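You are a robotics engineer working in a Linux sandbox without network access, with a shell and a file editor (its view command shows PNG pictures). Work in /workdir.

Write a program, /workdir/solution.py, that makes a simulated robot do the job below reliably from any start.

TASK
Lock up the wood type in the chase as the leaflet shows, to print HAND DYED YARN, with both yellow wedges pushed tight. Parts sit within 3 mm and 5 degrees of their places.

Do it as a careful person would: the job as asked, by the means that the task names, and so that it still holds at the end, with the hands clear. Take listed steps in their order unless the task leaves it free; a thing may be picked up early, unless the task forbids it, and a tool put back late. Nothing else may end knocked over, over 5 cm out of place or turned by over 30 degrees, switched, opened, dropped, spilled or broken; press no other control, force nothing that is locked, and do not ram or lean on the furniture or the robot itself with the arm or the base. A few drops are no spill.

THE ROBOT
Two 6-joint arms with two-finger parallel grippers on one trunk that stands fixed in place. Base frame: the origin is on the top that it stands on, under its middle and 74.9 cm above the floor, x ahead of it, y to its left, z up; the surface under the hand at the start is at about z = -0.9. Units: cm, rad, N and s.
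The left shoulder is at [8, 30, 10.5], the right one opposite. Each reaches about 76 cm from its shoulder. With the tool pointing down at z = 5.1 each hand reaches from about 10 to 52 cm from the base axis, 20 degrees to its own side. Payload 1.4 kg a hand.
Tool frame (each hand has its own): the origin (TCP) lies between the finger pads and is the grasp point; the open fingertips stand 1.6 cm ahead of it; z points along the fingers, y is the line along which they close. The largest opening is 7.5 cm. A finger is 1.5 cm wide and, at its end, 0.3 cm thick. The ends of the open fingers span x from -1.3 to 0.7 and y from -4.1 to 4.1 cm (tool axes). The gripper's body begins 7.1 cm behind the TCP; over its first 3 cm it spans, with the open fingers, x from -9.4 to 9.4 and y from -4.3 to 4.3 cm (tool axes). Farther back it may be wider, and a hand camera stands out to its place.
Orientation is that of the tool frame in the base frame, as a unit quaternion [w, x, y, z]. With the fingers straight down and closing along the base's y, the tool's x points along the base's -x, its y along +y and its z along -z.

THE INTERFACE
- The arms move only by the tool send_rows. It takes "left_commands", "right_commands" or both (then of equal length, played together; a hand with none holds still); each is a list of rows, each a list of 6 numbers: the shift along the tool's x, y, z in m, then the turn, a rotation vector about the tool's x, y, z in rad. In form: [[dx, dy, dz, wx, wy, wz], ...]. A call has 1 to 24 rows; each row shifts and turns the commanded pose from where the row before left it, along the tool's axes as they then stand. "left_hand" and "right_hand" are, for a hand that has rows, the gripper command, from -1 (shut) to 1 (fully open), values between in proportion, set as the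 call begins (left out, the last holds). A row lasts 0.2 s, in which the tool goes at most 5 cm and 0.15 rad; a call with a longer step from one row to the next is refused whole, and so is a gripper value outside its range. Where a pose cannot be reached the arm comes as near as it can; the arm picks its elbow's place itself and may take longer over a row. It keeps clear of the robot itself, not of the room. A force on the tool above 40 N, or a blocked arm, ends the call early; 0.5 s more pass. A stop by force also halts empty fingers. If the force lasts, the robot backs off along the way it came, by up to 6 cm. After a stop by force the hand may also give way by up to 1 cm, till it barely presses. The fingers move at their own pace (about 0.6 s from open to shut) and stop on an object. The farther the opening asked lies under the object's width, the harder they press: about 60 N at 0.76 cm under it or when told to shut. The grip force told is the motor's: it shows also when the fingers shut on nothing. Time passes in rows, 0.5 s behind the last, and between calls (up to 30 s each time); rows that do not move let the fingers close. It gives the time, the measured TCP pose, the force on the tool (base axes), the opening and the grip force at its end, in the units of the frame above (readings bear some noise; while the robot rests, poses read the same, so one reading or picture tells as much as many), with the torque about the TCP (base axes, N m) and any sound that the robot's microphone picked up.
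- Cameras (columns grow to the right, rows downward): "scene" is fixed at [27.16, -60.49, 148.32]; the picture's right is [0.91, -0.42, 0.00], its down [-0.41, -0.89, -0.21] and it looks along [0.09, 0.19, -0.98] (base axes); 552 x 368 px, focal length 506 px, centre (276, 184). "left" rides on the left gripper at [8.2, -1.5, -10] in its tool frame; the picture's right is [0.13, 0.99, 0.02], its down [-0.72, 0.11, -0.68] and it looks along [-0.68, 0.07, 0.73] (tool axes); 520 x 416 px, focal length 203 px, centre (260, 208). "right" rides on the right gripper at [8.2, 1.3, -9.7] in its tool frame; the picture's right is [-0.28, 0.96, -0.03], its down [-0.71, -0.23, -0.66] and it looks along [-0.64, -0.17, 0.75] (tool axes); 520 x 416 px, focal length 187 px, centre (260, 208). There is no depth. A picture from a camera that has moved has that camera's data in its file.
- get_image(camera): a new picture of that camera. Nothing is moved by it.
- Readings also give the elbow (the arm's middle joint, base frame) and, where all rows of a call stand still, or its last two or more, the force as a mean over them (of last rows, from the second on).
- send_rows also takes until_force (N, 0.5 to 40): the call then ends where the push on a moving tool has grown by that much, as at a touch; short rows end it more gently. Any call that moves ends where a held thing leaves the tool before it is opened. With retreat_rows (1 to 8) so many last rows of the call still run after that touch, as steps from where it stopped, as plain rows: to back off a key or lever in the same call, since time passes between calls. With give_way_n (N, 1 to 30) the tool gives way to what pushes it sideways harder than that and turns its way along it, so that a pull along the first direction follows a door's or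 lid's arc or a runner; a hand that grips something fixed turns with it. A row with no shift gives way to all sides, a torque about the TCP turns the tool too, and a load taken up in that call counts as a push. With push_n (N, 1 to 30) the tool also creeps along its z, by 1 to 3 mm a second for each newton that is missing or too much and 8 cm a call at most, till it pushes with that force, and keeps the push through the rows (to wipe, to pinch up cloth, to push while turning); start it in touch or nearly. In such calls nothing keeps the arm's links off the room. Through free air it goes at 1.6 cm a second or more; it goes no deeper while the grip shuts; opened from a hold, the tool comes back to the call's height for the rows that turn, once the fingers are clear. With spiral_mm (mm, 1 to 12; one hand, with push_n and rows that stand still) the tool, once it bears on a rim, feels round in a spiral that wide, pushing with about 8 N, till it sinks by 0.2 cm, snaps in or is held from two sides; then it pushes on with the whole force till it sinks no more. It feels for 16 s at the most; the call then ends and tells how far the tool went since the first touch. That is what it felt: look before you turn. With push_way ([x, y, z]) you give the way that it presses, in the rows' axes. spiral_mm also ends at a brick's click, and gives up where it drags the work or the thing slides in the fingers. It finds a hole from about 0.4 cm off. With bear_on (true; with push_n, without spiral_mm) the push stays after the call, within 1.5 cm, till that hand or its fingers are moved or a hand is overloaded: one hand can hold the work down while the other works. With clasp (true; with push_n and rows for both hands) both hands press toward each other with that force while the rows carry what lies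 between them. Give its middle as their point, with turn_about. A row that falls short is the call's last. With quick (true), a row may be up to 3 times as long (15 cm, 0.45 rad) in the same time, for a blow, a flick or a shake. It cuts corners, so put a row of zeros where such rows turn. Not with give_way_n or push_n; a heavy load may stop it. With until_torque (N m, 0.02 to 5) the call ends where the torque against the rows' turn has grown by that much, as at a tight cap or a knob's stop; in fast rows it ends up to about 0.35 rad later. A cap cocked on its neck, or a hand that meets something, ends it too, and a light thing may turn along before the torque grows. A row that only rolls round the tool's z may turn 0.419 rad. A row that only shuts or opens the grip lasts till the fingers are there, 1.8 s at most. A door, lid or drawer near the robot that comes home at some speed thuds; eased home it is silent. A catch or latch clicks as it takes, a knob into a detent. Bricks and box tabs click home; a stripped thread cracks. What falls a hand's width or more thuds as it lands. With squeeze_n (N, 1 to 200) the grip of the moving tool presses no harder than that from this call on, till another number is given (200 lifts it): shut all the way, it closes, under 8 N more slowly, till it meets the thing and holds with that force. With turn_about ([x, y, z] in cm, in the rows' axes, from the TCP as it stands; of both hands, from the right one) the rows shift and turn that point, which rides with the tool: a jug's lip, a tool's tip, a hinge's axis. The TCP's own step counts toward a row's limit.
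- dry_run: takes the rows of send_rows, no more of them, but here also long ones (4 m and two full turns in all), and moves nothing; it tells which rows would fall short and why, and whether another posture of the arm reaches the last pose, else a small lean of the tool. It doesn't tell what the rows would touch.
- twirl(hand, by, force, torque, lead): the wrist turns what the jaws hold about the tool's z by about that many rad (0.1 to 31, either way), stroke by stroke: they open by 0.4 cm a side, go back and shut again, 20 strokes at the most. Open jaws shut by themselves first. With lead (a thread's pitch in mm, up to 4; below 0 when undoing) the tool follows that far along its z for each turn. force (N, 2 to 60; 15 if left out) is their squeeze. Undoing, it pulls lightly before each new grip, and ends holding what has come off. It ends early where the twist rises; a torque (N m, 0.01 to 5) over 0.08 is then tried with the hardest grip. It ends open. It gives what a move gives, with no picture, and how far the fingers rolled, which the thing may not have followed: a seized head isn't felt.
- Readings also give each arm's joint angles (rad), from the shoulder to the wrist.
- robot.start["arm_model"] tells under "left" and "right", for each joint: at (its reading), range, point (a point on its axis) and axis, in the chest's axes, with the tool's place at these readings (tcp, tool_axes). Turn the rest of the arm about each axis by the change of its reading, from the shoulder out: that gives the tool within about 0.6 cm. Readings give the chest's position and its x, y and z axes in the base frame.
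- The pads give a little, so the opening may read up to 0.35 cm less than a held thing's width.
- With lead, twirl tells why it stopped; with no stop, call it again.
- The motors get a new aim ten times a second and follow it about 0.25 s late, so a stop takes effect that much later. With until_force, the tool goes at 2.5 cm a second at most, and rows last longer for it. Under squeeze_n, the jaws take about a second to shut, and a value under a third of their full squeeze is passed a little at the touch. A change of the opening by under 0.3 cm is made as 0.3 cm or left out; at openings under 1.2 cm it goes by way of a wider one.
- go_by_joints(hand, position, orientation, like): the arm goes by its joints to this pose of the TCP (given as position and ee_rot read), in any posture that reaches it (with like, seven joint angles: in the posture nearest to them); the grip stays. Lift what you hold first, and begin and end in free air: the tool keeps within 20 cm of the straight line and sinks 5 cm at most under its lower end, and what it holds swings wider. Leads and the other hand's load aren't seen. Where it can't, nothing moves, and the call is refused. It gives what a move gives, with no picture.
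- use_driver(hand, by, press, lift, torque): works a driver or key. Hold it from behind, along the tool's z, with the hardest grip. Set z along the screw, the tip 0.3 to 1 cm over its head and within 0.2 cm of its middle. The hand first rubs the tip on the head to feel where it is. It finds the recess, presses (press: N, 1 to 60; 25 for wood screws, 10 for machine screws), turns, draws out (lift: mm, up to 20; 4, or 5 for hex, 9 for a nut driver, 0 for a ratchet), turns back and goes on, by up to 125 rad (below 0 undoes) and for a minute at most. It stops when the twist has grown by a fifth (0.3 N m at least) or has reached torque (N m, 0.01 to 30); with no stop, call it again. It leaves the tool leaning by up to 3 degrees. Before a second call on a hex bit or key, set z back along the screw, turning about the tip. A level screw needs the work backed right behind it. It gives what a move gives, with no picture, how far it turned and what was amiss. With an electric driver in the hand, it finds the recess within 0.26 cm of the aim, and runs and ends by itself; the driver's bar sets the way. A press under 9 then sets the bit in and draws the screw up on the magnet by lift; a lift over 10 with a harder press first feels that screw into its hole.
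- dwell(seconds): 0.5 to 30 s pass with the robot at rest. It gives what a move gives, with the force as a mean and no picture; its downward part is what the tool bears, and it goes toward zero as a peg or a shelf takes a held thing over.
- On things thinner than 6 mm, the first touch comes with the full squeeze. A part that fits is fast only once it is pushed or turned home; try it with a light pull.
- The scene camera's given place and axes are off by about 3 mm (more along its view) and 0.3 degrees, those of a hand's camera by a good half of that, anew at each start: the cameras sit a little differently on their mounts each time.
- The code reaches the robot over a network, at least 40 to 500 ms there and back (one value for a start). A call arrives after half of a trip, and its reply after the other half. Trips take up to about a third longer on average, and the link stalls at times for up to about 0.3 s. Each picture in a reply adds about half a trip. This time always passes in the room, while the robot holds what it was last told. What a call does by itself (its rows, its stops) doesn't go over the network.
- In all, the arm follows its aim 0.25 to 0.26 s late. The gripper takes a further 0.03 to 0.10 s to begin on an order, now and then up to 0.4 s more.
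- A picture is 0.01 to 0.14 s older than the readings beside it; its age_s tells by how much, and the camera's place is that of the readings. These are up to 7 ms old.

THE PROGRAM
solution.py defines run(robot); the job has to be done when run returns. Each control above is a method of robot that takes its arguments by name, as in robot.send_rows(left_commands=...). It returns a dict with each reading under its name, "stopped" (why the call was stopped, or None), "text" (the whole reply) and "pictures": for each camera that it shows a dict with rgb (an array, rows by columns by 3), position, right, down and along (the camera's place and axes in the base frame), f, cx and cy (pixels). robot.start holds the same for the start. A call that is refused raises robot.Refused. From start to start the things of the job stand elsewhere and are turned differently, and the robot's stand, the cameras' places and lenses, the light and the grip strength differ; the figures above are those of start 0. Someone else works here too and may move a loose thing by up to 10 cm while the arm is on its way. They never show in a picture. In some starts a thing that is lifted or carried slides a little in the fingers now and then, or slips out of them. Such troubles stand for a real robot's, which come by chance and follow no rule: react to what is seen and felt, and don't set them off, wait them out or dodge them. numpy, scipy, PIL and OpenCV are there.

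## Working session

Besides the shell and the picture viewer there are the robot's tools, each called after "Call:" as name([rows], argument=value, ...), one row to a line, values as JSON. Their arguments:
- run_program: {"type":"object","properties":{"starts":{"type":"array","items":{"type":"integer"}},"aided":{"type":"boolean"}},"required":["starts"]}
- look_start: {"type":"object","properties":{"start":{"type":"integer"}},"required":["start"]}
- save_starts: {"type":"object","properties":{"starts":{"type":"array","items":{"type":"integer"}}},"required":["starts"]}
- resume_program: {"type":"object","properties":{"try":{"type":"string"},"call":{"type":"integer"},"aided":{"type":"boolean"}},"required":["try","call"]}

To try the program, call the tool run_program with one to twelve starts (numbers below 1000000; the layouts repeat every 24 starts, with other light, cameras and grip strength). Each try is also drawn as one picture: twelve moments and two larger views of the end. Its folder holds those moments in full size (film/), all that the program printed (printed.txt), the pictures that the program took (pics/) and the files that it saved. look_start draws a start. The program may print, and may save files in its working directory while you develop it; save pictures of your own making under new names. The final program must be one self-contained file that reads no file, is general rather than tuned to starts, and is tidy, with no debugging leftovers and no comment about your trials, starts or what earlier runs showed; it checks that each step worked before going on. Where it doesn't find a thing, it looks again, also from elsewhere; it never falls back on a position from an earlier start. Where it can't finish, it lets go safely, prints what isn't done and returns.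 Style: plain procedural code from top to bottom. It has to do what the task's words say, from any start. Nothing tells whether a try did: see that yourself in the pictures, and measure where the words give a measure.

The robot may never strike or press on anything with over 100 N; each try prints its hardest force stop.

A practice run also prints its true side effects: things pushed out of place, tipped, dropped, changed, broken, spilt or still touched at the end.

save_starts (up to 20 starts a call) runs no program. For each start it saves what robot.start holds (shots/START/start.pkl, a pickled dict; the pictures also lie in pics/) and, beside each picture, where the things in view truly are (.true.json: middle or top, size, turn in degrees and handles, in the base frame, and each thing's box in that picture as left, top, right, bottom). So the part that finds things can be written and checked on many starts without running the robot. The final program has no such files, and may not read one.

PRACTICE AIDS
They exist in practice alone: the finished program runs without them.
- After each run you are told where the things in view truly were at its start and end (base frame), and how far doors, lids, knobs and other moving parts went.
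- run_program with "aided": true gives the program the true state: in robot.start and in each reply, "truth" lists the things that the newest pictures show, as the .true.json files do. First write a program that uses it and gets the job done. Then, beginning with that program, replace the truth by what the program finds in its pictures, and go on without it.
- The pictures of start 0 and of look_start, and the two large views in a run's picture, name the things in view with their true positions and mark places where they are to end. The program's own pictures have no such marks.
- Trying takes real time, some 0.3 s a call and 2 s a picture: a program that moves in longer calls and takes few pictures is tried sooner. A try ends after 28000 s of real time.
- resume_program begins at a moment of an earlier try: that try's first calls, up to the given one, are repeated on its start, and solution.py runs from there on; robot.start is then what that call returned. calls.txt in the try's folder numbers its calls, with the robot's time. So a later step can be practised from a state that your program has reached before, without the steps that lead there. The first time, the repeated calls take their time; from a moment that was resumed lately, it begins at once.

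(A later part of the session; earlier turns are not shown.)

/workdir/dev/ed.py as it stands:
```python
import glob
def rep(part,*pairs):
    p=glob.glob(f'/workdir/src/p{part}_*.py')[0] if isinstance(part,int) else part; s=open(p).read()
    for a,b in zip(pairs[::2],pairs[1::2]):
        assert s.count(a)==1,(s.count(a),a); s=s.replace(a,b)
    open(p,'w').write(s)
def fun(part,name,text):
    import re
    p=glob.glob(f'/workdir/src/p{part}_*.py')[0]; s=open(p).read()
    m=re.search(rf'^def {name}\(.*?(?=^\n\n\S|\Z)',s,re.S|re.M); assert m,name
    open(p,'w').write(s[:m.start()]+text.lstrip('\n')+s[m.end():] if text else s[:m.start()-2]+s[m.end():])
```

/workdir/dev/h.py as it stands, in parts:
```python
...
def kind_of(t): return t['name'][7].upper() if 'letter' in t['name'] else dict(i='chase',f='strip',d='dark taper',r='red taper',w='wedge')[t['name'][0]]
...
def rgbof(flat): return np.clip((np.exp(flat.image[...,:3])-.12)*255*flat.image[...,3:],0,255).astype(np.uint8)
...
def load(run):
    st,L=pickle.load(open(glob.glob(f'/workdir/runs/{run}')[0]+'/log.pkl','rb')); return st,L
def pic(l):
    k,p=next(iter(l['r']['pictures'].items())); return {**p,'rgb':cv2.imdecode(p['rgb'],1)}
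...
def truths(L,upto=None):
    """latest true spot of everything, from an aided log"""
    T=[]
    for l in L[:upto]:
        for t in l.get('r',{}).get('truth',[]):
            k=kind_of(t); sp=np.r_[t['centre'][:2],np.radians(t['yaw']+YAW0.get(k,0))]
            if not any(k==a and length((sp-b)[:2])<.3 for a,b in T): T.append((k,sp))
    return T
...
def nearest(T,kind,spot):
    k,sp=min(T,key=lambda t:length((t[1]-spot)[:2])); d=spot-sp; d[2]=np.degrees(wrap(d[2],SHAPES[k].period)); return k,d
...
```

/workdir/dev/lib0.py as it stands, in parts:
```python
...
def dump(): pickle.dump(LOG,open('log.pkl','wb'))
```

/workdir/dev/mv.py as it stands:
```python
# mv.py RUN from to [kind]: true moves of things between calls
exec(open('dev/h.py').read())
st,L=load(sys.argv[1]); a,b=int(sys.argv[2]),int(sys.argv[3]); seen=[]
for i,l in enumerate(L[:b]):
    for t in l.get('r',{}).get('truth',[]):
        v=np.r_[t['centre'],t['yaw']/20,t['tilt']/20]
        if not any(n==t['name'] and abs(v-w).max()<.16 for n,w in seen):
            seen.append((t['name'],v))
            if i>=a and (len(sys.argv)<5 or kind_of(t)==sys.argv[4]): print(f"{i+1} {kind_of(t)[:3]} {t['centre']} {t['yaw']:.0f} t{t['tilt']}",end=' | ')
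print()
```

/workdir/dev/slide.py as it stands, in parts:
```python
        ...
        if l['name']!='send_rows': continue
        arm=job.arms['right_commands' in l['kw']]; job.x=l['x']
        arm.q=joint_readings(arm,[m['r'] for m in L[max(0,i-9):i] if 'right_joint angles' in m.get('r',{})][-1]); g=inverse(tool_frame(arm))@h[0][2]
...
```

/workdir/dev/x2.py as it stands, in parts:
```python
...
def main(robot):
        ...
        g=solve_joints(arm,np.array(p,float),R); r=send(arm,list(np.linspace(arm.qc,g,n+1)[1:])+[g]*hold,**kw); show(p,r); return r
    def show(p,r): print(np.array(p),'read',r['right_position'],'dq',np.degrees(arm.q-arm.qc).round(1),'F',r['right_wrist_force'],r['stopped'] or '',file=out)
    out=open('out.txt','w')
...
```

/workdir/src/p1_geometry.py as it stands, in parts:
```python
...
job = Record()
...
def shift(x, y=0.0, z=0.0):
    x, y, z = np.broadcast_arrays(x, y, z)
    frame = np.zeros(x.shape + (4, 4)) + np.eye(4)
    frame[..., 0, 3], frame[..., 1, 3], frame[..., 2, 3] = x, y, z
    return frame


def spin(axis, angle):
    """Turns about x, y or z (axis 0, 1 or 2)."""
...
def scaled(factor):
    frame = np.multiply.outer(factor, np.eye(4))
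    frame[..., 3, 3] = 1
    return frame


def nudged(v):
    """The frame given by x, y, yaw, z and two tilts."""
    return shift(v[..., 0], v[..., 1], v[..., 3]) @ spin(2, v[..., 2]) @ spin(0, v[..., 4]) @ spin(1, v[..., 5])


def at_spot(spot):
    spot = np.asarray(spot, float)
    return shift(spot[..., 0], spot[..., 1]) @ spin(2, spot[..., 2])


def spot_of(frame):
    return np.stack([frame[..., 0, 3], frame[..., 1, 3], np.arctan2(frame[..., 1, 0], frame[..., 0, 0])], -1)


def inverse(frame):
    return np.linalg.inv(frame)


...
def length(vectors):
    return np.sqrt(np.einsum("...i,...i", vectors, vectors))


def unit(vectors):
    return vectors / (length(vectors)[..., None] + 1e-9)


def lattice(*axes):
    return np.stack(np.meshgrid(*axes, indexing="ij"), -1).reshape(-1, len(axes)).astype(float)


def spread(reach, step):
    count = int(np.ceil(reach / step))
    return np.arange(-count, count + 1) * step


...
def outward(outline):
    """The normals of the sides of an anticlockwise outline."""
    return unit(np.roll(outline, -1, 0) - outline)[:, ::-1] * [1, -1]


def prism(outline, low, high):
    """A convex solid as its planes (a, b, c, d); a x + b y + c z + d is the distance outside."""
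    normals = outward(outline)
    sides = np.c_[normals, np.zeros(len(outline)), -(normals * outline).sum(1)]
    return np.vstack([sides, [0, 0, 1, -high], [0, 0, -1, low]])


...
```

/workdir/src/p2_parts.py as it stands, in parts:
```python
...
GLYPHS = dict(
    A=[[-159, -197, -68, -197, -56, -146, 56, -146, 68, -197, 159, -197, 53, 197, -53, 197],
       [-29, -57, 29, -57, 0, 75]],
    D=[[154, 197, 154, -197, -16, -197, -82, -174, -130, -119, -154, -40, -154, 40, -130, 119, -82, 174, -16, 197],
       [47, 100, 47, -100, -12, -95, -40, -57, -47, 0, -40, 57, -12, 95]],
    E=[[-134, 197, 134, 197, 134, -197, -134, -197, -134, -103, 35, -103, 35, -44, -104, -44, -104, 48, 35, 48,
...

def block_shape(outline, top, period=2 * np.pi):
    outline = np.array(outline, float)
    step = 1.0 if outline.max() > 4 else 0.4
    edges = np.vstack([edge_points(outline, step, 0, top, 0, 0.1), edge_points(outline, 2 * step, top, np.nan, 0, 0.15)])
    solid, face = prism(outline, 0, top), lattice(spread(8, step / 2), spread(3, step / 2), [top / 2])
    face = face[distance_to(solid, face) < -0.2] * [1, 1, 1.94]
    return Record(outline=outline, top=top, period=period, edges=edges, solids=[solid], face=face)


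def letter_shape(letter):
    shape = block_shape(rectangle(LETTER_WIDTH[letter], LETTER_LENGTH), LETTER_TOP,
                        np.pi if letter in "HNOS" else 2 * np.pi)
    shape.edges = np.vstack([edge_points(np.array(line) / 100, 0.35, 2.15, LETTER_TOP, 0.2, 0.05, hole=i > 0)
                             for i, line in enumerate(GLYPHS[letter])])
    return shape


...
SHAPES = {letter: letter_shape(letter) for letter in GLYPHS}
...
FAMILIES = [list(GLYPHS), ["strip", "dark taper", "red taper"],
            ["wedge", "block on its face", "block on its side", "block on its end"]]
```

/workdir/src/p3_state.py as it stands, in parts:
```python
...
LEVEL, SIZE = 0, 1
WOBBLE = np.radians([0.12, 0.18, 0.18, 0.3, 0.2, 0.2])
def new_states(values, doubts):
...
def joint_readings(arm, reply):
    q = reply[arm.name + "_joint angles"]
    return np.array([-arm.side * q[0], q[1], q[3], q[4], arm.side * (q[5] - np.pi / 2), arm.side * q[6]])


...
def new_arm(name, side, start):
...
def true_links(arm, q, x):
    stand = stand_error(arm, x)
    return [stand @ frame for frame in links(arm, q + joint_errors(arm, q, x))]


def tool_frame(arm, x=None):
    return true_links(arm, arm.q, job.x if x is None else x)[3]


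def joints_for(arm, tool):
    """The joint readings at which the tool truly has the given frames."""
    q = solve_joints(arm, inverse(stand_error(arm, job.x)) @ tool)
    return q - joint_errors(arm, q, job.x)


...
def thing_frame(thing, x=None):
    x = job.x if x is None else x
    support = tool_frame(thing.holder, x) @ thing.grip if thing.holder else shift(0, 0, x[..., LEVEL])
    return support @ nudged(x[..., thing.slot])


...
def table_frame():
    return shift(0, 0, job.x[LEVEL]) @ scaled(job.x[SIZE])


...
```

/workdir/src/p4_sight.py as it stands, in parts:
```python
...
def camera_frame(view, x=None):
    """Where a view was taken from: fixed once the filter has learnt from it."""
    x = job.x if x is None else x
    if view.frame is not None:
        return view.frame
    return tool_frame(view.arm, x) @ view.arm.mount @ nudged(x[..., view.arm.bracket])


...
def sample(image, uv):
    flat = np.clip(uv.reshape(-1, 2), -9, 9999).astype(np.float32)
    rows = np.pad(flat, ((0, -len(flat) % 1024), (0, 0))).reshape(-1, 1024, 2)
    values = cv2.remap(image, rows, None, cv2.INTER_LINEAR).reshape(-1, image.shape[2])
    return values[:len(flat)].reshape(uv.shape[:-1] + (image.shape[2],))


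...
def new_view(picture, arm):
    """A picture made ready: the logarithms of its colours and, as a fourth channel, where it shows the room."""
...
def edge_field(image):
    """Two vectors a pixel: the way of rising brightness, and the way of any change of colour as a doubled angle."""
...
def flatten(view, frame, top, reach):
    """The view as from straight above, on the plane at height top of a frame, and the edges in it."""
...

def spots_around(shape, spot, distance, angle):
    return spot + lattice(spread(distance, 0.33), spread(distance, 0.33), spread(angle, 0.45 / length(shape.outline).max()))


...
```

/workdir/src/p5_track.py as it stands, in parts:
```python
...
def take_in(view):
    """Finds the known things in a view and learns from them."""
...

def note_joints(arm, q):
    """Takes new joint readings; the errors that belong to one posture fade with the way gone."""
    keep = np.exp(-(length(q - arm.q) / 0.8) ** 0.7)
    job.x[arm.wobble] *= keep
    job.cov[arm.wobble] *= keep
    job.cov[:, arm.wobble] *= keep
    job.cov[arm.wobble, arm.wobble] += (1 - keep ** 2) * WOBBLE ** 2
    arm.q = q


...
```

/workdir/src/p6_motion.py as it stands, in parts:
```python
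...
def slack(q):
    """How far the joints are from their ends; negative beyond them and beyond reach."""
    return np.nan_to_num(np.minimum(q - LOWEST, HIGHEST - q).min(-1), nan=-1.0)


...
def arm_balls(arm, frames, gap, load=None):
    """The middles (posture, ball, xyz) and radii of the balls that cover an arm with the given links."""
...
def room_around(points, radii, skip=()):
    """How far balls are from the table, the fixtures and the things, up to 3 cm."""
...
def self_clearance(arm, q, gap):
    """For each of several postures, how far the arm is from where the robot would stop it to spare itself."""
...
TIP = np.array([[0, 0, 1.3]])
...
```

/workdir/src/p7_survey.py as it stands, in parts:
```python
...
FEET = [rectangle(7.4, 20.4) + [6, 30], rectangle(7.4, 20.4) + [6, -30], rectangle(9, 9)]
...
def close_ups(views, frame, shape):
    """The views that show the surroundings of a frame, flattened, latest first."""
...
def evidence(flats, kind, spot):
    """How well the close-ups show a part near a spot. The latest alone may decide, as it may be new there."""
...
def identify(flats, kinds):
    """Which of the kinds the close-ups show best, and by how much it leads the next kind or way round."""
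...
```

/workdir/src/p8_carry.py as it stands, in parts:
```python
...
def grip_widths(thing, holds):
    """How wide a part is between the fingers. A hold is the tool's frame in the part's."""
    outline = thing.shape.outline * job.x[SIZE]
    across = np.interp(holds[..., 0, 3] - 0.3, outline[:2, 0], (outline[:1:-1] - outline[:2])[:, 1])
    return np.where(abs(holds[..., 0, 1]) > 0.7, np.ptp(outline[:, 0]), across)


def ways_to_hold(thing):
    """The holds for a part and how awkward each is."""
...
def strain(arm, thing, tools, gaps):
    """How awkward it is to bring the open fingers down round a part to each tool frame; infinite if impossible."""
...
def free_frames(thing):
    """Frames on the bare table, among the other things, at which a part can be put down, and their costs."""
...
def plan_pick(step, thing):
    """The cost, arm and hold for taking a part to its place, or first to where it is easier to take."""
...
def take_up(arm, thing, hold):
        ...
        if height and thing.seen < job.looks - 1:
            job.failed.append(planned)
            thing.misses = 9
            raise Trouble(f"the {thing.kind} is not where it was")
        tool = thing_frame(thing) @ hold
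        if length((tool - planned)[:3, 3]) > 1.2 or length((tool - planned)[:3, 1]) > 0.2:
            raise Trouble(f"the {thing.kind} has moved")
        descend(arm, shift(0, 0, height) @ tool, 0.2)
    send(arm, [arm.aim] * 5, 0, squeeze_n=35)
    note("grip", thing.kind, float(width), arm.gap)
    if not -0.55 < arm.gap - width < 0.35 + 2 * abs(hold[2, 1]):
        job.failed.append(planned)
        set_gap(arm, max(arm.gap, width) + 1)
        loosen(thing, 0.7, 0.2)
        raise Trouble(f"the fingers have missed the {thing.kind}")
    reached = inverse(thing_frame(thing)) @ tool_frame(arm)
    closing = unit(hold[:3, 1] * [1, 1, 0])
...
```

View /workdir/v/a.png

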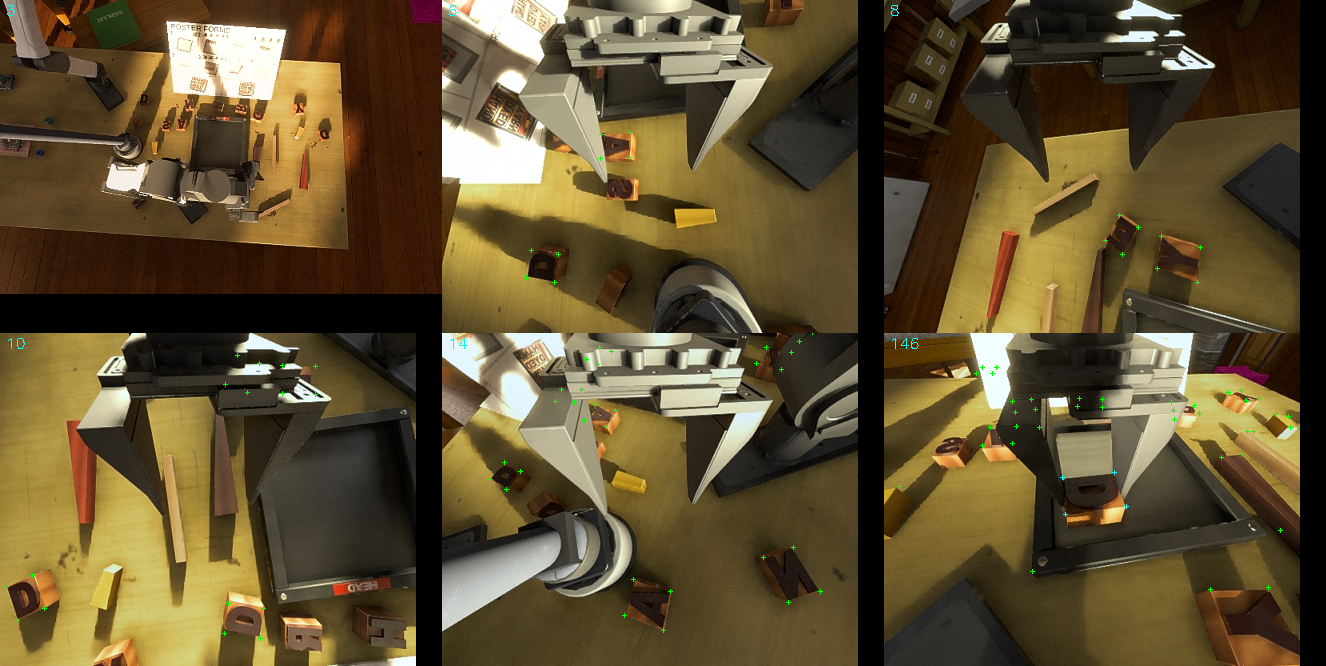

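```bash
cd /workdir && cat dev/s1.py dev/s1.sh; for r in 0 2 3 4 6 7 8 9 10 11; do echo "$r: $(grep ' stock' runs/018_start$r/notes.txt | sed 's/array//g; s/[(), ]\+/ /g; s/stock//' | cut -c1-150 | tr '\n' '|')"; done
```

```text
# the survey on logged views
exec(open('dev/h.py').read())
note=park=lambda *a:0; look_closely=lambda *a:None
for run in sys.argv[1:]:
    st,L=load(run); t0=time.time(); print(run[4:],end='')
    begin(Record(start=st,get_image=lambda camera:dict(pictures=dict(scene=pic([l for l in L if l['kw'].get('camera')=='scene'][0])))))
    def sweep(*a):
        job.views=[]
        for v in logged_views(L): take_in(v); job.views.append(v); yield v
    ts=take_stock
    def take_stock(v):
        d=ts(v); raise StopIteration(d)
    try: survey()
    except StopIteration as e: d=e.args[0]
    take_stock=ts; go_over(job.views)
    job.T=truths(L); job.robot=None; job.true=true_things(int(run.split('start')[1]),L)[1:]
    N=[nearest(job.T,t.kind,job.x[t.slot[:3]]) for t in job.things]; off=np.median([n[1] for n in N if length(n[1][:2])<2],0)*[1,1,0]
    print(' lack',[(k,lacking(k)) for k in set(NEEDED) if lacking(k)],'doubt',*['%s %.2f/%.1f/%.2f'%(f.kind[-5:],f.score,f.weight,f.lead) for f in d],end="\n")
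    print('  ',*[(t.kind[-5:] if length(e[:2])>2 else f'{t.kind}={k}{(e-off).round(1)}') for t,(k,e) in zip(job.things,N) if k!=t.kind or length((e-off)*[1,1,.15])>.6],'%.3f'%(job.x[1]-job.true[0]),'%.0fs'%(time.time()-t0))
    pickle.dump(job,open(f'/tmp/j_{run}.pkl','wb'))
python dev/s1.py 014_start0 014_start2 016_start{28,29,33,38} >/tmp/o1 2>&1 & python dev/s1.py 014_start7 015_start12 016_start{43,44,46,47} > /tmp/o2 2>&1; wait; cat /tmp/o1 /tmp/o2 | sed 's/\b0\././g; s/  */ /g'
0: 49  20 [] []|
2: 49  20 ['wedge'] []|64  26 [] [ 'wedge' [ 45. -34.] 0.58 2.9 0.03 ]|70  28 [] []|
3: 50  20 ['A'] [ 'A' [31. 29.] 0.42 3.3 0.09 'A' [80. 25.] 0.38 0.4 0.09 ]|75  30 ['A'] []|90  36 ['A'] [ 'A' [ 27. -17.] 0.31 5.0 0.01 ]|111  44 [] []|
4: 49  20 [] [ 'A' [38. 13.] 0.49 0.9 0.05 'strip' [ 58. -59.] 0.62 1.2 0.19 ]|59  24 [] []|
6: 49  20 [] []|
7: 49  20 [] [ 'D' [ 82. -21.] 0.75 0.6 0.12 'wedge' [ 70. -10.] 0.7 0.8 0.15 ]|58  24 [] []|
8: 53  20 ['strip'] [ 'strip' [-22. -58.] 0.36 0.1 0.18 'strip' [-19. -56.] 0.33 0.3 0.15 ]|77  30 ['D' 'wedge'] [ 'D' [38. 4.] 0.55 2.4 0.01 'wedge' [-46. -74.] 0.37 0.3 0.06 ]|102  40 [] []|
9: 52  20 ['wedge'] [ 'wedge' [ 0. 24.] 0.39 1.4 0.07 'wedge' [-7. 1.] 0.3 1.9 0.05 ]|75  30 ['wedge'] [ 'wedge' [ 72. -37.] 0.34 0.8 0.13 ]|92  38 ['wedge'] []|108  44 ['wedge'] [ 'wedge' [-12. 33.] 0.31 0.7 0.0 ]|127  52 ['wedge'] []|
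10: 53  20 [] [ 'wedge' [ 72. -43.] 0.71 1.0 0.17 ]|58  22 [] []|
11: 52  20 [] []|
```

```bash
cd /workdir && cat >> dev/h.py <<'E'
def at_call(st,L,i):
    """job as it was just before log entry i was made (estimates only)"""
    job.robot=Record(start=st); job.x=np.zeros(0); job.cov=np.zeros((0,0)); new_states([0,1],[1,1]); job.arms=[new_arm('left',1,st),new_arm('right',-1,st)]; job.looks=0; job.chance=np.random.default_rng(0)
    r=[m['r'] for m in [dict(r=st)]+L[:i] if 'right_joint angles' in m.get('r',{})][-1]
    for a in job.arms: a.q=a.aim=a.parked=joint_readings(a,r); a.gap=r[a.name+'_finger_gap']
    job.x=L[i]['x'].copy(); job.cov=np.zeros((len(job.x),)*2); job.fixtures=np.array([prism(f,-1,2.1) for f in FEET[-1:]+FEET])
    job.things=[Record(kind=k,shape=SHAPES[k],slot=s,holder=None,score=0,misses=0,seen=0) for k,s,f,h in L[i]['things'] if not h]
def framed_views(st,L,a,b):
    V=[]
    for i in range(a,min(b,len(L)-1)):
        if L[i]['name']=='get_image' and L[i]['kw']['camera']!='scene' and 'x' in L[i+1]:
            at_call(st,L,i+1); v=new_view(pic(L[i]),job.arms[L[i]['kw']['camera']=='right']); v.call=i+1
            job.cov[v.arm.wobble,v.arm.wobble]=WOBBLE**2; take_in(v); V.append(v)
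    return V
E
cat > /tmp/t.py <<'E'
exec(open('dev/h.py').read())
import re
rows=[]
def fetched(r,k,n):
    m=[l for l in open(f'runs/018_start{r}/notes.txt') if f' fetch {k} ' in l][n]; return np.array(re.search(r'\[(.*?)\]',m)[1].split(),float)
for r,upto,items in [(1,129,['R','A']),(3,90,['A']),(9,127,[0,-1]),(2,49,[np.array([45,-34,0.])])]:
    st,L=load(f'018_start{r}'); V=framed_views(st,L,0,upto); T=truths(L,upto)
    off=np.median([nearest(T,t.kind,job.x[t.slot[:3]])[1] for t in job.things if t.kind in GLYPHS],0)*[1,1,0]
    for it in items:
        if isinstance(it,str): k=it; sp=min([s for kk,s in T if kk==k],key=lambda s:s[0])+off
        elif isinstance(it,int): k='wedge'; sp=[fetched(r,k,0),[s for s in [fetched(r,k,j) for j in (1,-1)]][0]][it]
        else: k='wedge'; sp=[spot_of(f) for kk,s,f,h in L[80]['things'] if kk==k and length(f[:2,3]-it[:2])<3][0]
        fam=next(f for f in FAMILIES if k in f); fl=close_ups(V,table_frame()@at_spot(sp/[job.x[1],job.x[1],1]),SHAPES[k])
        if not fl: print(r,k,sp,'no views'); continue
        f=identify(fl,fam); print(r,k,sp,'->',f.kind,round(f.score,2),round(f.lead,2),[(x.view.call,round(x.weight,1),round(evidence([x],k,np.zeros(3)).score,2)) for x in fl])
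        ims=[cv2.resize(rgbof(flatten(x.view,x.frame@scaled(.25),x.top*4,16)),(140,140))[::-1] for x in fl]; rows.append(np.hstack(ims+[ims[0]*0]*(7-len(ims))))
cv2.imwrite('v/a.png',np.vstack(rows)[...,::-1])
E
python /tmp/t.py | sed 's/np.float..//g; s/[(,)]\+/ /g; s/  */ /g'; grep "fetch wedge" runs/018_start9/notes.txt | cut -c1-50
```

```text
1 R [ 49.3 -15.84 -2.5 ] -> R 0.43 0.05 [ 127 0.4 0.52 107 0.8 0.45 105 1.3 0.38 59 1.3 0.34 57 1.3 0.38 55 1.3 0.49 53 1.3 0.42 ]
1 A [-5.8 -5.34 -0.56] -> A 0.52 0.08 [ 129 1.0 0.13 121 0.7 0.41 116 0.3 0.41 63 1.3 0.52 45 1.3 0.15 14 1.3 0.15 61 1.2 0.5 ]
3 A [24.3 34.9 -2.88] -> A 0.15 0.02 [ 84 0.5 0.55 62 0.4 0.25 54 0.8 0.35 13 1.1 0.04 32 0.4 0.0 34 0.4 0.01 ]
9 wedge [ 38.86 -30.67 0.28] -> wedge 0.64 0.17 [ 127 0.4 0.52 94 0.2 0.26 92 0.4 0.63 88 1.3 0.48 28 1.3 0.72 13 1.1 0.54 64 1.0 -0.11 ]
9 wedge [29.94 -3.8 0.38] -> block on its face 0.24 0.0 [ 125 0.2 0.15 119 0.3 0.12 96 0.7 0.03 94 1.3 -0.08 15 1.3 0.13 9 1.2 0.17 11 1.1 0.13 ]
2 wedge [ 45.01 -34.53 -1.76] -> block on its face 0.52 0.24 [ 42 0.5 0.0 33 0.4 0.0 24 0.5 0.0 ]
721 fetch wedge [ 38.86 -30.67   0.28] right 1.29 
753 fetch wedge [29.94 -3.8   0.38] right 3.33 at 
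```

View /workdir/v/a.png

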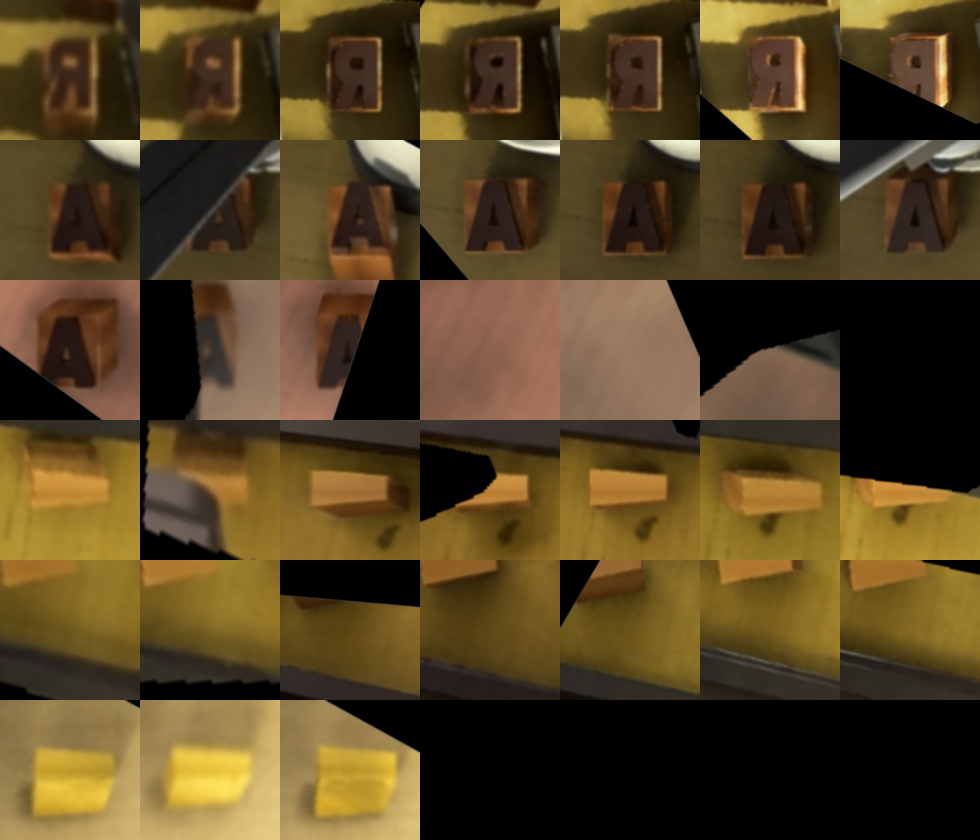

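```bash
cd /workdir && awk '($1>=203 && $1<=222) || ($1>=436 && $1<=470)' runs/018_start2/notes.txt | grep -E "fetch|grip|TROU" | cut -c1-120; python dev/mv.py 018_start2 436 480 strip; Z=0.8 G=1 python dev/show.py 018_start2 a 211 341 447; python - <<'E'
exec(open('dev/h.py').read())
import zlib
S=pickle.load(open('runs/018_start2/snaps.pkl','rb')); vars(job).update(pickle.loads(zlib.decompress(S[339])))
t=[t for t in job.things if t.kind=='D' and job.x[t.slot[0]]<5][0]; h,a=ways_to_hold(t)
for arm in job.arms:
    q=joints_for(arm,thing_frame(t)@h); ok=slack(q)>.03; print(arm.name,ok.sum(),arm.parked,arm.at_work)
    if ok.any():
        P,R=arm_balls(arm,true_links(arm,q[ok],job.x),5.7); r=room_around(P,R,[t]); sc=self_clearance(arm,q[ok],5.7); i=np.minimum(r.min(1),2*sc).argmax(); print(r[i].min(),r[i].argmin(),P[i,r[i].argmin()],sc[i],q[ok][i],(a+strain(arm,t,thing_frame(t)@h,grip_widths(t,h)+1.5)).min())
print(len(free_frames(t)[0]),plan_pick(job.steps[8],t)[0])
E
```

```text
211 grip strip 1.25 1.71
212 TROUBLE the fingers have missed the strip
213 fetch strip [14.19 -9.47  0.04] left 1.38 at [ 0.   -0.    2.15] z [-0.  0. -1.] y [-0. -1.  0.]
221 grip strip 1.25 1.18
438 grip strip 1.25 1.71
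439 TROUBLE the fingers have missed the strip
440 fetch strip [ 21.7  -20.62   2.78] right 5.46 at [0.21 0.   2.21] z [-0.24  0.   -0.97] y [0. 1. 0.]
447 grip strip 1.25 1.71
448 TROUBLE the fingers have missed the strip
449 fetch strip [ 22.04 -20.88   2.74] right 5.34 at [-2.73  0.    2.21] z [-0.24  0.   -0.97] y [-0. -1.  0.]
456 grip strip 1.25 1.71
457 TROUBLE the fingers have missed the strip
458 fetch strip [ 21.62 -20.53   2.76] right 7.55 at [ 3.36 -0.    2.18] z [-0.46  0.   -0.89] y [-0. -1.  0.]
464 grip strip 1.25 1.71
465 TROUBLE the fingers have missed the strip
466 fetch strip [ 21.95 -20.01   2.8 ] right 8.37 at [-2.53  0.    2.18] z [-0.46  0.   -0.89] y [0. 1. 0.]
438 str [22.5, -21.0, -0.1] 159 t90 | 464 str [22.8, -20.5, -0.1] 161 t90 | 
left 301 [ 0.72 -0.41  1.22  1.29 -0.02 -0.01] True
-0.6515427847400487 33 [  2.76 -20.26   1.5 ] -2.180895326130016 [-1.57  0.46  1.79  0.26 -0.55 -0.98] inf
right 633 [-0.69 -0.39  1.2   1.3  -0.02 -0.  ] False
0.44112651241122636 28 [ -1.7  -19.02   0.01] -1.3790035229580706 [ 2.06  0.08  2.35  1.16 -0.17 -0.04] inf
350 inf
```

View /workdir/v/a.png

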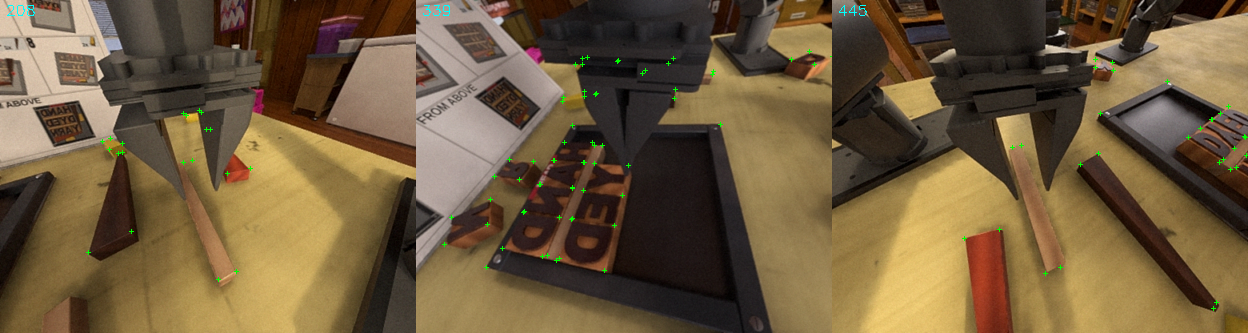

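```bash
cd /workdir && python dev/mv.py 018_start2 195 214; awk '($1>=200 && $1<=212)' runs/018_start2/notes.txt | cut -c1-120; cat > dev/grips.py <<'E'
# true shift of parts by the closing of the fingers (= sideways error of the pick)
exec(open('dev/h.py').read())
for d in sorted(x for a in sys.argv[1:] for x in glob.glob('runs/'+a)):
    if not os.path.exists(d+'/log.pkl') or os.path.getsize(d+'/log.pkl')>3e8: continue
    st,L=load(d[5:]); out=[]
    for i,l in enumerate(L[:-1]):
        if 'squeeze_n' in l['kw'] and 'r' in l:
            n='right' if 'right_commands' in l['kw'] else 'left'; p=np.array(l['r'][n+'_position'])
            a,b=(min(m['r'].get('truth',[]),key=lambda t:length(t['centre']-p),default=None) for m in (L[i-1],l))
            if a and length(a['centre']-p)<5.5: out.append(f"{kind_of(a)[:2]}{length(np.subtract(a['centre'],b['centre']))*10:.0f}"+('T' if b['tilt']>5 else ''))
    print(d[5:],*out[:28])
E
python dev/grips.py '018*'
```

```text
200 H [38.1, 0.5, 0.9] 82 t0 | 209 str [22.6, -20.4, -0.1] 167 t90 | 211 str [22.6, -20.8, -0.1] 159 t89 | 
200 pushed 1 1.30 [ 0.47 -0.15 -0.14]
202 off H [ 0.07 -0.    0.17]
202 off strip [inf inf inf]
202 fetch strip [ 22.   -20.63   2.79] right 1.36 at [ 0.11 -0.    2.19] z [-0.12  0.   -0.99] y [-0. -1.  0.]
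207 descend [ 0.09 -0.03  0.08]
210 descend [-0.01  0.05 -0.07]
211 grip strip 1.25 1.71
212 TROUBLE the fingers have missed the strip
018_start0 D1 N0 A2 H0 st0 D1 D0 E0 E0 Y0 Y0 Y1 Y2 Y0 Y2 D1 st4 N2 R1 A1 Y4 Y2 Y0
018_start1 D0 N1 N1 N1
018_start10 D2 N1 A1 H1 st2 D1 E0 Y1
018_start11 D0 N0 A0 H2 H1 H0 st0 D0 E1 Y4 D4 st0 N1 R1 A0 A1 Y2 da2 da2
018_start2 D2 N1 A2T H0 st4T st0 D1 E1 Y1 D1 st2T st1T st2T st5T st3T st2T st1T st1T
018_start3 D0 N0 A0 H1 st1 D1 E1 Y1 D1 D0 st1 N1 R0 A0 Y1 da0
018_start7 D0 N0 A1 H1 st0 D0 E1 Y1 D0T D0T D5T
018_start8 D1 N0 A0 H1 st1 D1 E1 Y2 D0 st1 N0 R1 A1 Y4 da1
018_start9 D0 N1 A1 H1 st1 st0 D0 E1 Y1 D0 D1 st0 N0 R1 A1 Y1 da0 da1
```

```bash
cd /workdir && rm -rf runs/018_start[46]/pics runs/017*/pics && python - <<'E'
import pickle
for r,n in ((4,480),(6,520),(7,900),(0,1000)):
    st,L=pickle.load(open(f'runs/018_start{r}/log.pkl','rb')); pickle.dump((st,L[:n]),open(f'runs/018_start{r}/log.pkl','wb')); del L
E
python - <<'E'
exec(open('dev/ed.py').read())
rep(2,'''def block_shape(outline, top, period=2 * np.pi):''','''def wire_frame(outline, top):
    """Points on the twelve edges of a block: for each its place, the edge's direction and the two faces' normals."""
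    low, high, sides = (np.c_[xy, np.full(4, z)] for xy, z in ((outline, 0), (outline, top), (outward(outline), 0)))
    rows = []
    for i, j in zip(range(4), (1, 2, 3, 0)):
        for a, b, face in ((low[i], low[j], [0, 0, -1]), (high[i], high[j], [0, 0, 1]), (low[j], high[j], sides[j])):
            count = round(1.7 * length(b - a) ** 0.6)
            rows += [[a + (b - a) * t, unit(b - a), sides[i], face] for t in (np.arange(count) + 0.6) / (count + 0.2)]
    return np.array(rows)


def block_shape(outline, top, period=2 * np.pi):''','solids=[solid], face=face)','solids=[solid], face=face,\n                  wires=wire_frame(outline, top))',
'''                             for i, line in enumerate(GLYPHS[letter])])
''','''                             for i, line in enumerate(GLYPHS[letter])])
    shape.wires = wire_frame(shape.outline, 2.2)
''')
rep(4,'''def spots_around(''','''def wire_scores(view, field, wires, frames):
    """For a block in each of the frames, however it is turned: the sum of its visible edge points' agreement with
    the view's edge field (whose third channel tells where it counts), and their number."""
    to_camera = (inverse(camera_frame(view)) @ frames).astype(np.float32)
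    points, ways, first, second = np.moveaxis(wires.astype(np.float32) @ np.swapaxes(to_camera[:, None, :3, :3], -1, -2), 2, 0)
    points = points + to_camera[:, None, :3, 3]
    facing = [np.einsum("ijk,ijk->ij", points, normals) < 0 for normals in (first, second)]
    flat = points[..., :2] / np.maximum(points[..., 2:], 0.01)
    du, dv = np.moveaxis(unit(ways[..., :2] - flat * ways[..., 2:]), -1, 0)
    values = sample(field, view.centre + view.f * flat)
    weights = ((facing[0] | facing[1]) - 0.4 * (facing[0] & facing[1])) * values[..., 2]
    agree = values[..., 0] * (dv * dv - du * du) - values[..., 1] * 2 * du * dv
    return (weights * np.maximum(agree, -0.2)).sum(1), weights.sum(1)


def wire_field(view, blur):
    return cv2.GaussianBlur(np.dstack([edge_field(view.image)[..., 2:], view.image[..., 3]]), (0, 0), blur)


def spots_around(''')
rep(5,'''def note_joints(''','''def check_hold(view, thing):
    """Sees whether a held part has slid down or swung in the fingers."""
    arm = thing.holder
    tool, frame = tool_frame(arm), thing_frame(thing)
    drop, along, swing = lattice(np.arange(-0.2, 1.8, 0.07), spread(0.4, 0.1), spread(0.24, 0.03)).T
    pivot = tool @ shift(*TIP[0])
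    frames = pivot @ spin(1, swing) @ inverse(pivot) @ shift(*np.outer(tool[:2, 0], along), -drop) @ frame
    agree, count = wire_scores(view, wire_field(view, 0.8), thing.shape.wires, frames @ scaled(job.x[SIZE]))
    scores = agree / (count + 2) - 0.08 * np.tanh(abs(drop) / 0.3) - 0.3 * abs(along) - 0.4 * abs(swing)
    best = scores.argmax()
    job.dbg = (drop[best], along[best], swing[best], scores[best], scores[abs(drop) < 0.15].max())  # dev
    thing.grip = inverse(tool) @ frames[best] @ inverse(nudged(job.x[thing.slot]))


def note_joints(''')
E
cat > dev/hold.py <<'E'
# collects in-hand views with the true slide; then tests check_hold
exec(open('dev/h.py').read())
if len(sys.argv)>1:
  D=[]
  for d in sorted(x for a in sys.argv[1:] for x in glob.glob('runs/'+a)):
    if not os.path.exists(d+'/log.pkl'): continue
    st,L=load(d[5:]); ref=None
    for i,l in enumerate(L[:-1]):
        h=[t for t in l.get('things',[]) if t[3]]
        if not h: ref=None; continue
        k=h[0][0]; mid=[0,0,SHAPES[k].top/2*l['x'][1],1]
        def true(m,c):
            tr=[t for t in m['r'].get('truth',[]) if kind_of(t)==k and length(t['centre']-c)<3.5]; return min(tr,key=lambda t:length(t['centre']-c)) if tr else None
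        if ref is None:
            at_call(st,L,i); side='right_commands' in l['kw']; g=inverse(tool_frame(job.arms[side]))@h[0][2]; t=true(L[i-1],(h[0][2]@mid)[:3]); ref=t['centre']-(h[0][2]@mid)[:3] if t and t['tilt']<20 else np.full(3,np.nan); n=0
        if l['name']=='get_image' and l['kw']['camera']!='scene' and n<1:
            at_call(st,L,i); arm=job.arms[side]; F=tool_frame(arm)@g; t=true(l,(F@mid)[:3]); n+=1
            D.append((d[14:]+':'+str(i+1),k,arm,job.x,g,l['r']['pictures'],((F@mid)[2]+ref[2]-t['centre'][2],t['tilt']) if t else (np.nan,0)))
    del L
  pickle.dump(D,open('/tmp/hold.pkl','wb'))
D=pickle.load(open('/tmp/hold.pkl','rb')); E=[]
for name,k,arm,x,g,p,(dz,tilt) in D:
    job.x=np.r_[x,np.zeros(6)]; t=Record(kind=k,shape=SHAPES[k],holder=arm,grip=g,slot=np.arange(6)+len(x)); v=new_view(pic(dict(r=dict(pictures=p))),arm); check_hold(v,t); r=job.dbg; E.append([r[0]-dz,r[3]])
    if dz>.35 or abs(r[0])>.3 or abs(r[1])>.25 or abs(r[2])>.08: print(name,k[:3],'%.1f %d'%(dz,tilt),'->',*np.round(r,2),end=' | ')
print(len(D),np.nanpercentile(np.array(E),[2,10,50,90,98],axis=0).T)
E
time python dev/hold.py '01[78]*' | sed 's/\b0\././g'
```

```text
29:149 H .0 2 -> .01 .0 .21 .31 .31 | 29:353 str .5 7 -> .01 .0 -.18 .49 .49 | 29:504 Y .2 3 -> .36 .0 .0 .51 .45 | 29:540 dar -.0 2 -> .01 .1 -.15 .44 .44 | 29:579 dar .1 2 -> .01 .0 -.21 .39 .39 | 29:605 dar .0 2 -> .01 -.2 -.09 .43 .43 | 29:625 dar -.0 3 -> .01 .0 -.18 .41 .41 | 29:645 dar .1 2 -> .01 -.1 -.09 .44 .44 | 29:719 red nan 0 -> .01 .1 .09 .45 .45 | 0:155 H .4 1 -> -.06 -.1 .0 .54 .54 | 0:270 E -.1 0 -> -.06 .0 .09 .49 .49 | 0:606 Y .3 3 -> .01 .0 -.12 .37 .37 | 0:800 str -.1 1 -> -.2 .0 .09 .38 .38 | 10:289 Y 1.5 1 -> 1.41 .0 .03 .5 .29 | 11:173 H 1.3 3 -> 1.27 .0 .0 .52 .33 | 11:364 Y -.0 0 ->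 -.2 -.3 .0 .43 .43 | 11:565 Y -.2 1 -> -.2 .0 .09 .34 .34 | 3:151 N .4 1 -> .08 .0 .0 .62 .62 | 3:213 H -.0 0 -> -.06 .0 .12 .39 .39 | 3:446 N -.4 0 -> -.06 .3 .0 .43 .43 | 3:479 R .1 0 -> .01 .0 .12 .54 .54 | 4:249 E .3 5 -> .15 .0 .09 .52 .5 | 7:157 H .1 3 -> .08 .0 .09 .54 .54 | 7:793 D nan 89 -> .43 .0 .0 .09 .04 | 9:532 R .5 2 -> .29 .0 .09 .47 .41 | 9:562 A .1 0 -> .01 .0 .09 .5 .5 | 184 [[-.28 -.17 -.02  .09  .23]
 [ .34  .43  .53  .6   .63]]
real	0m12.569s
user	0m11.859s
sys	0m0.373s
```

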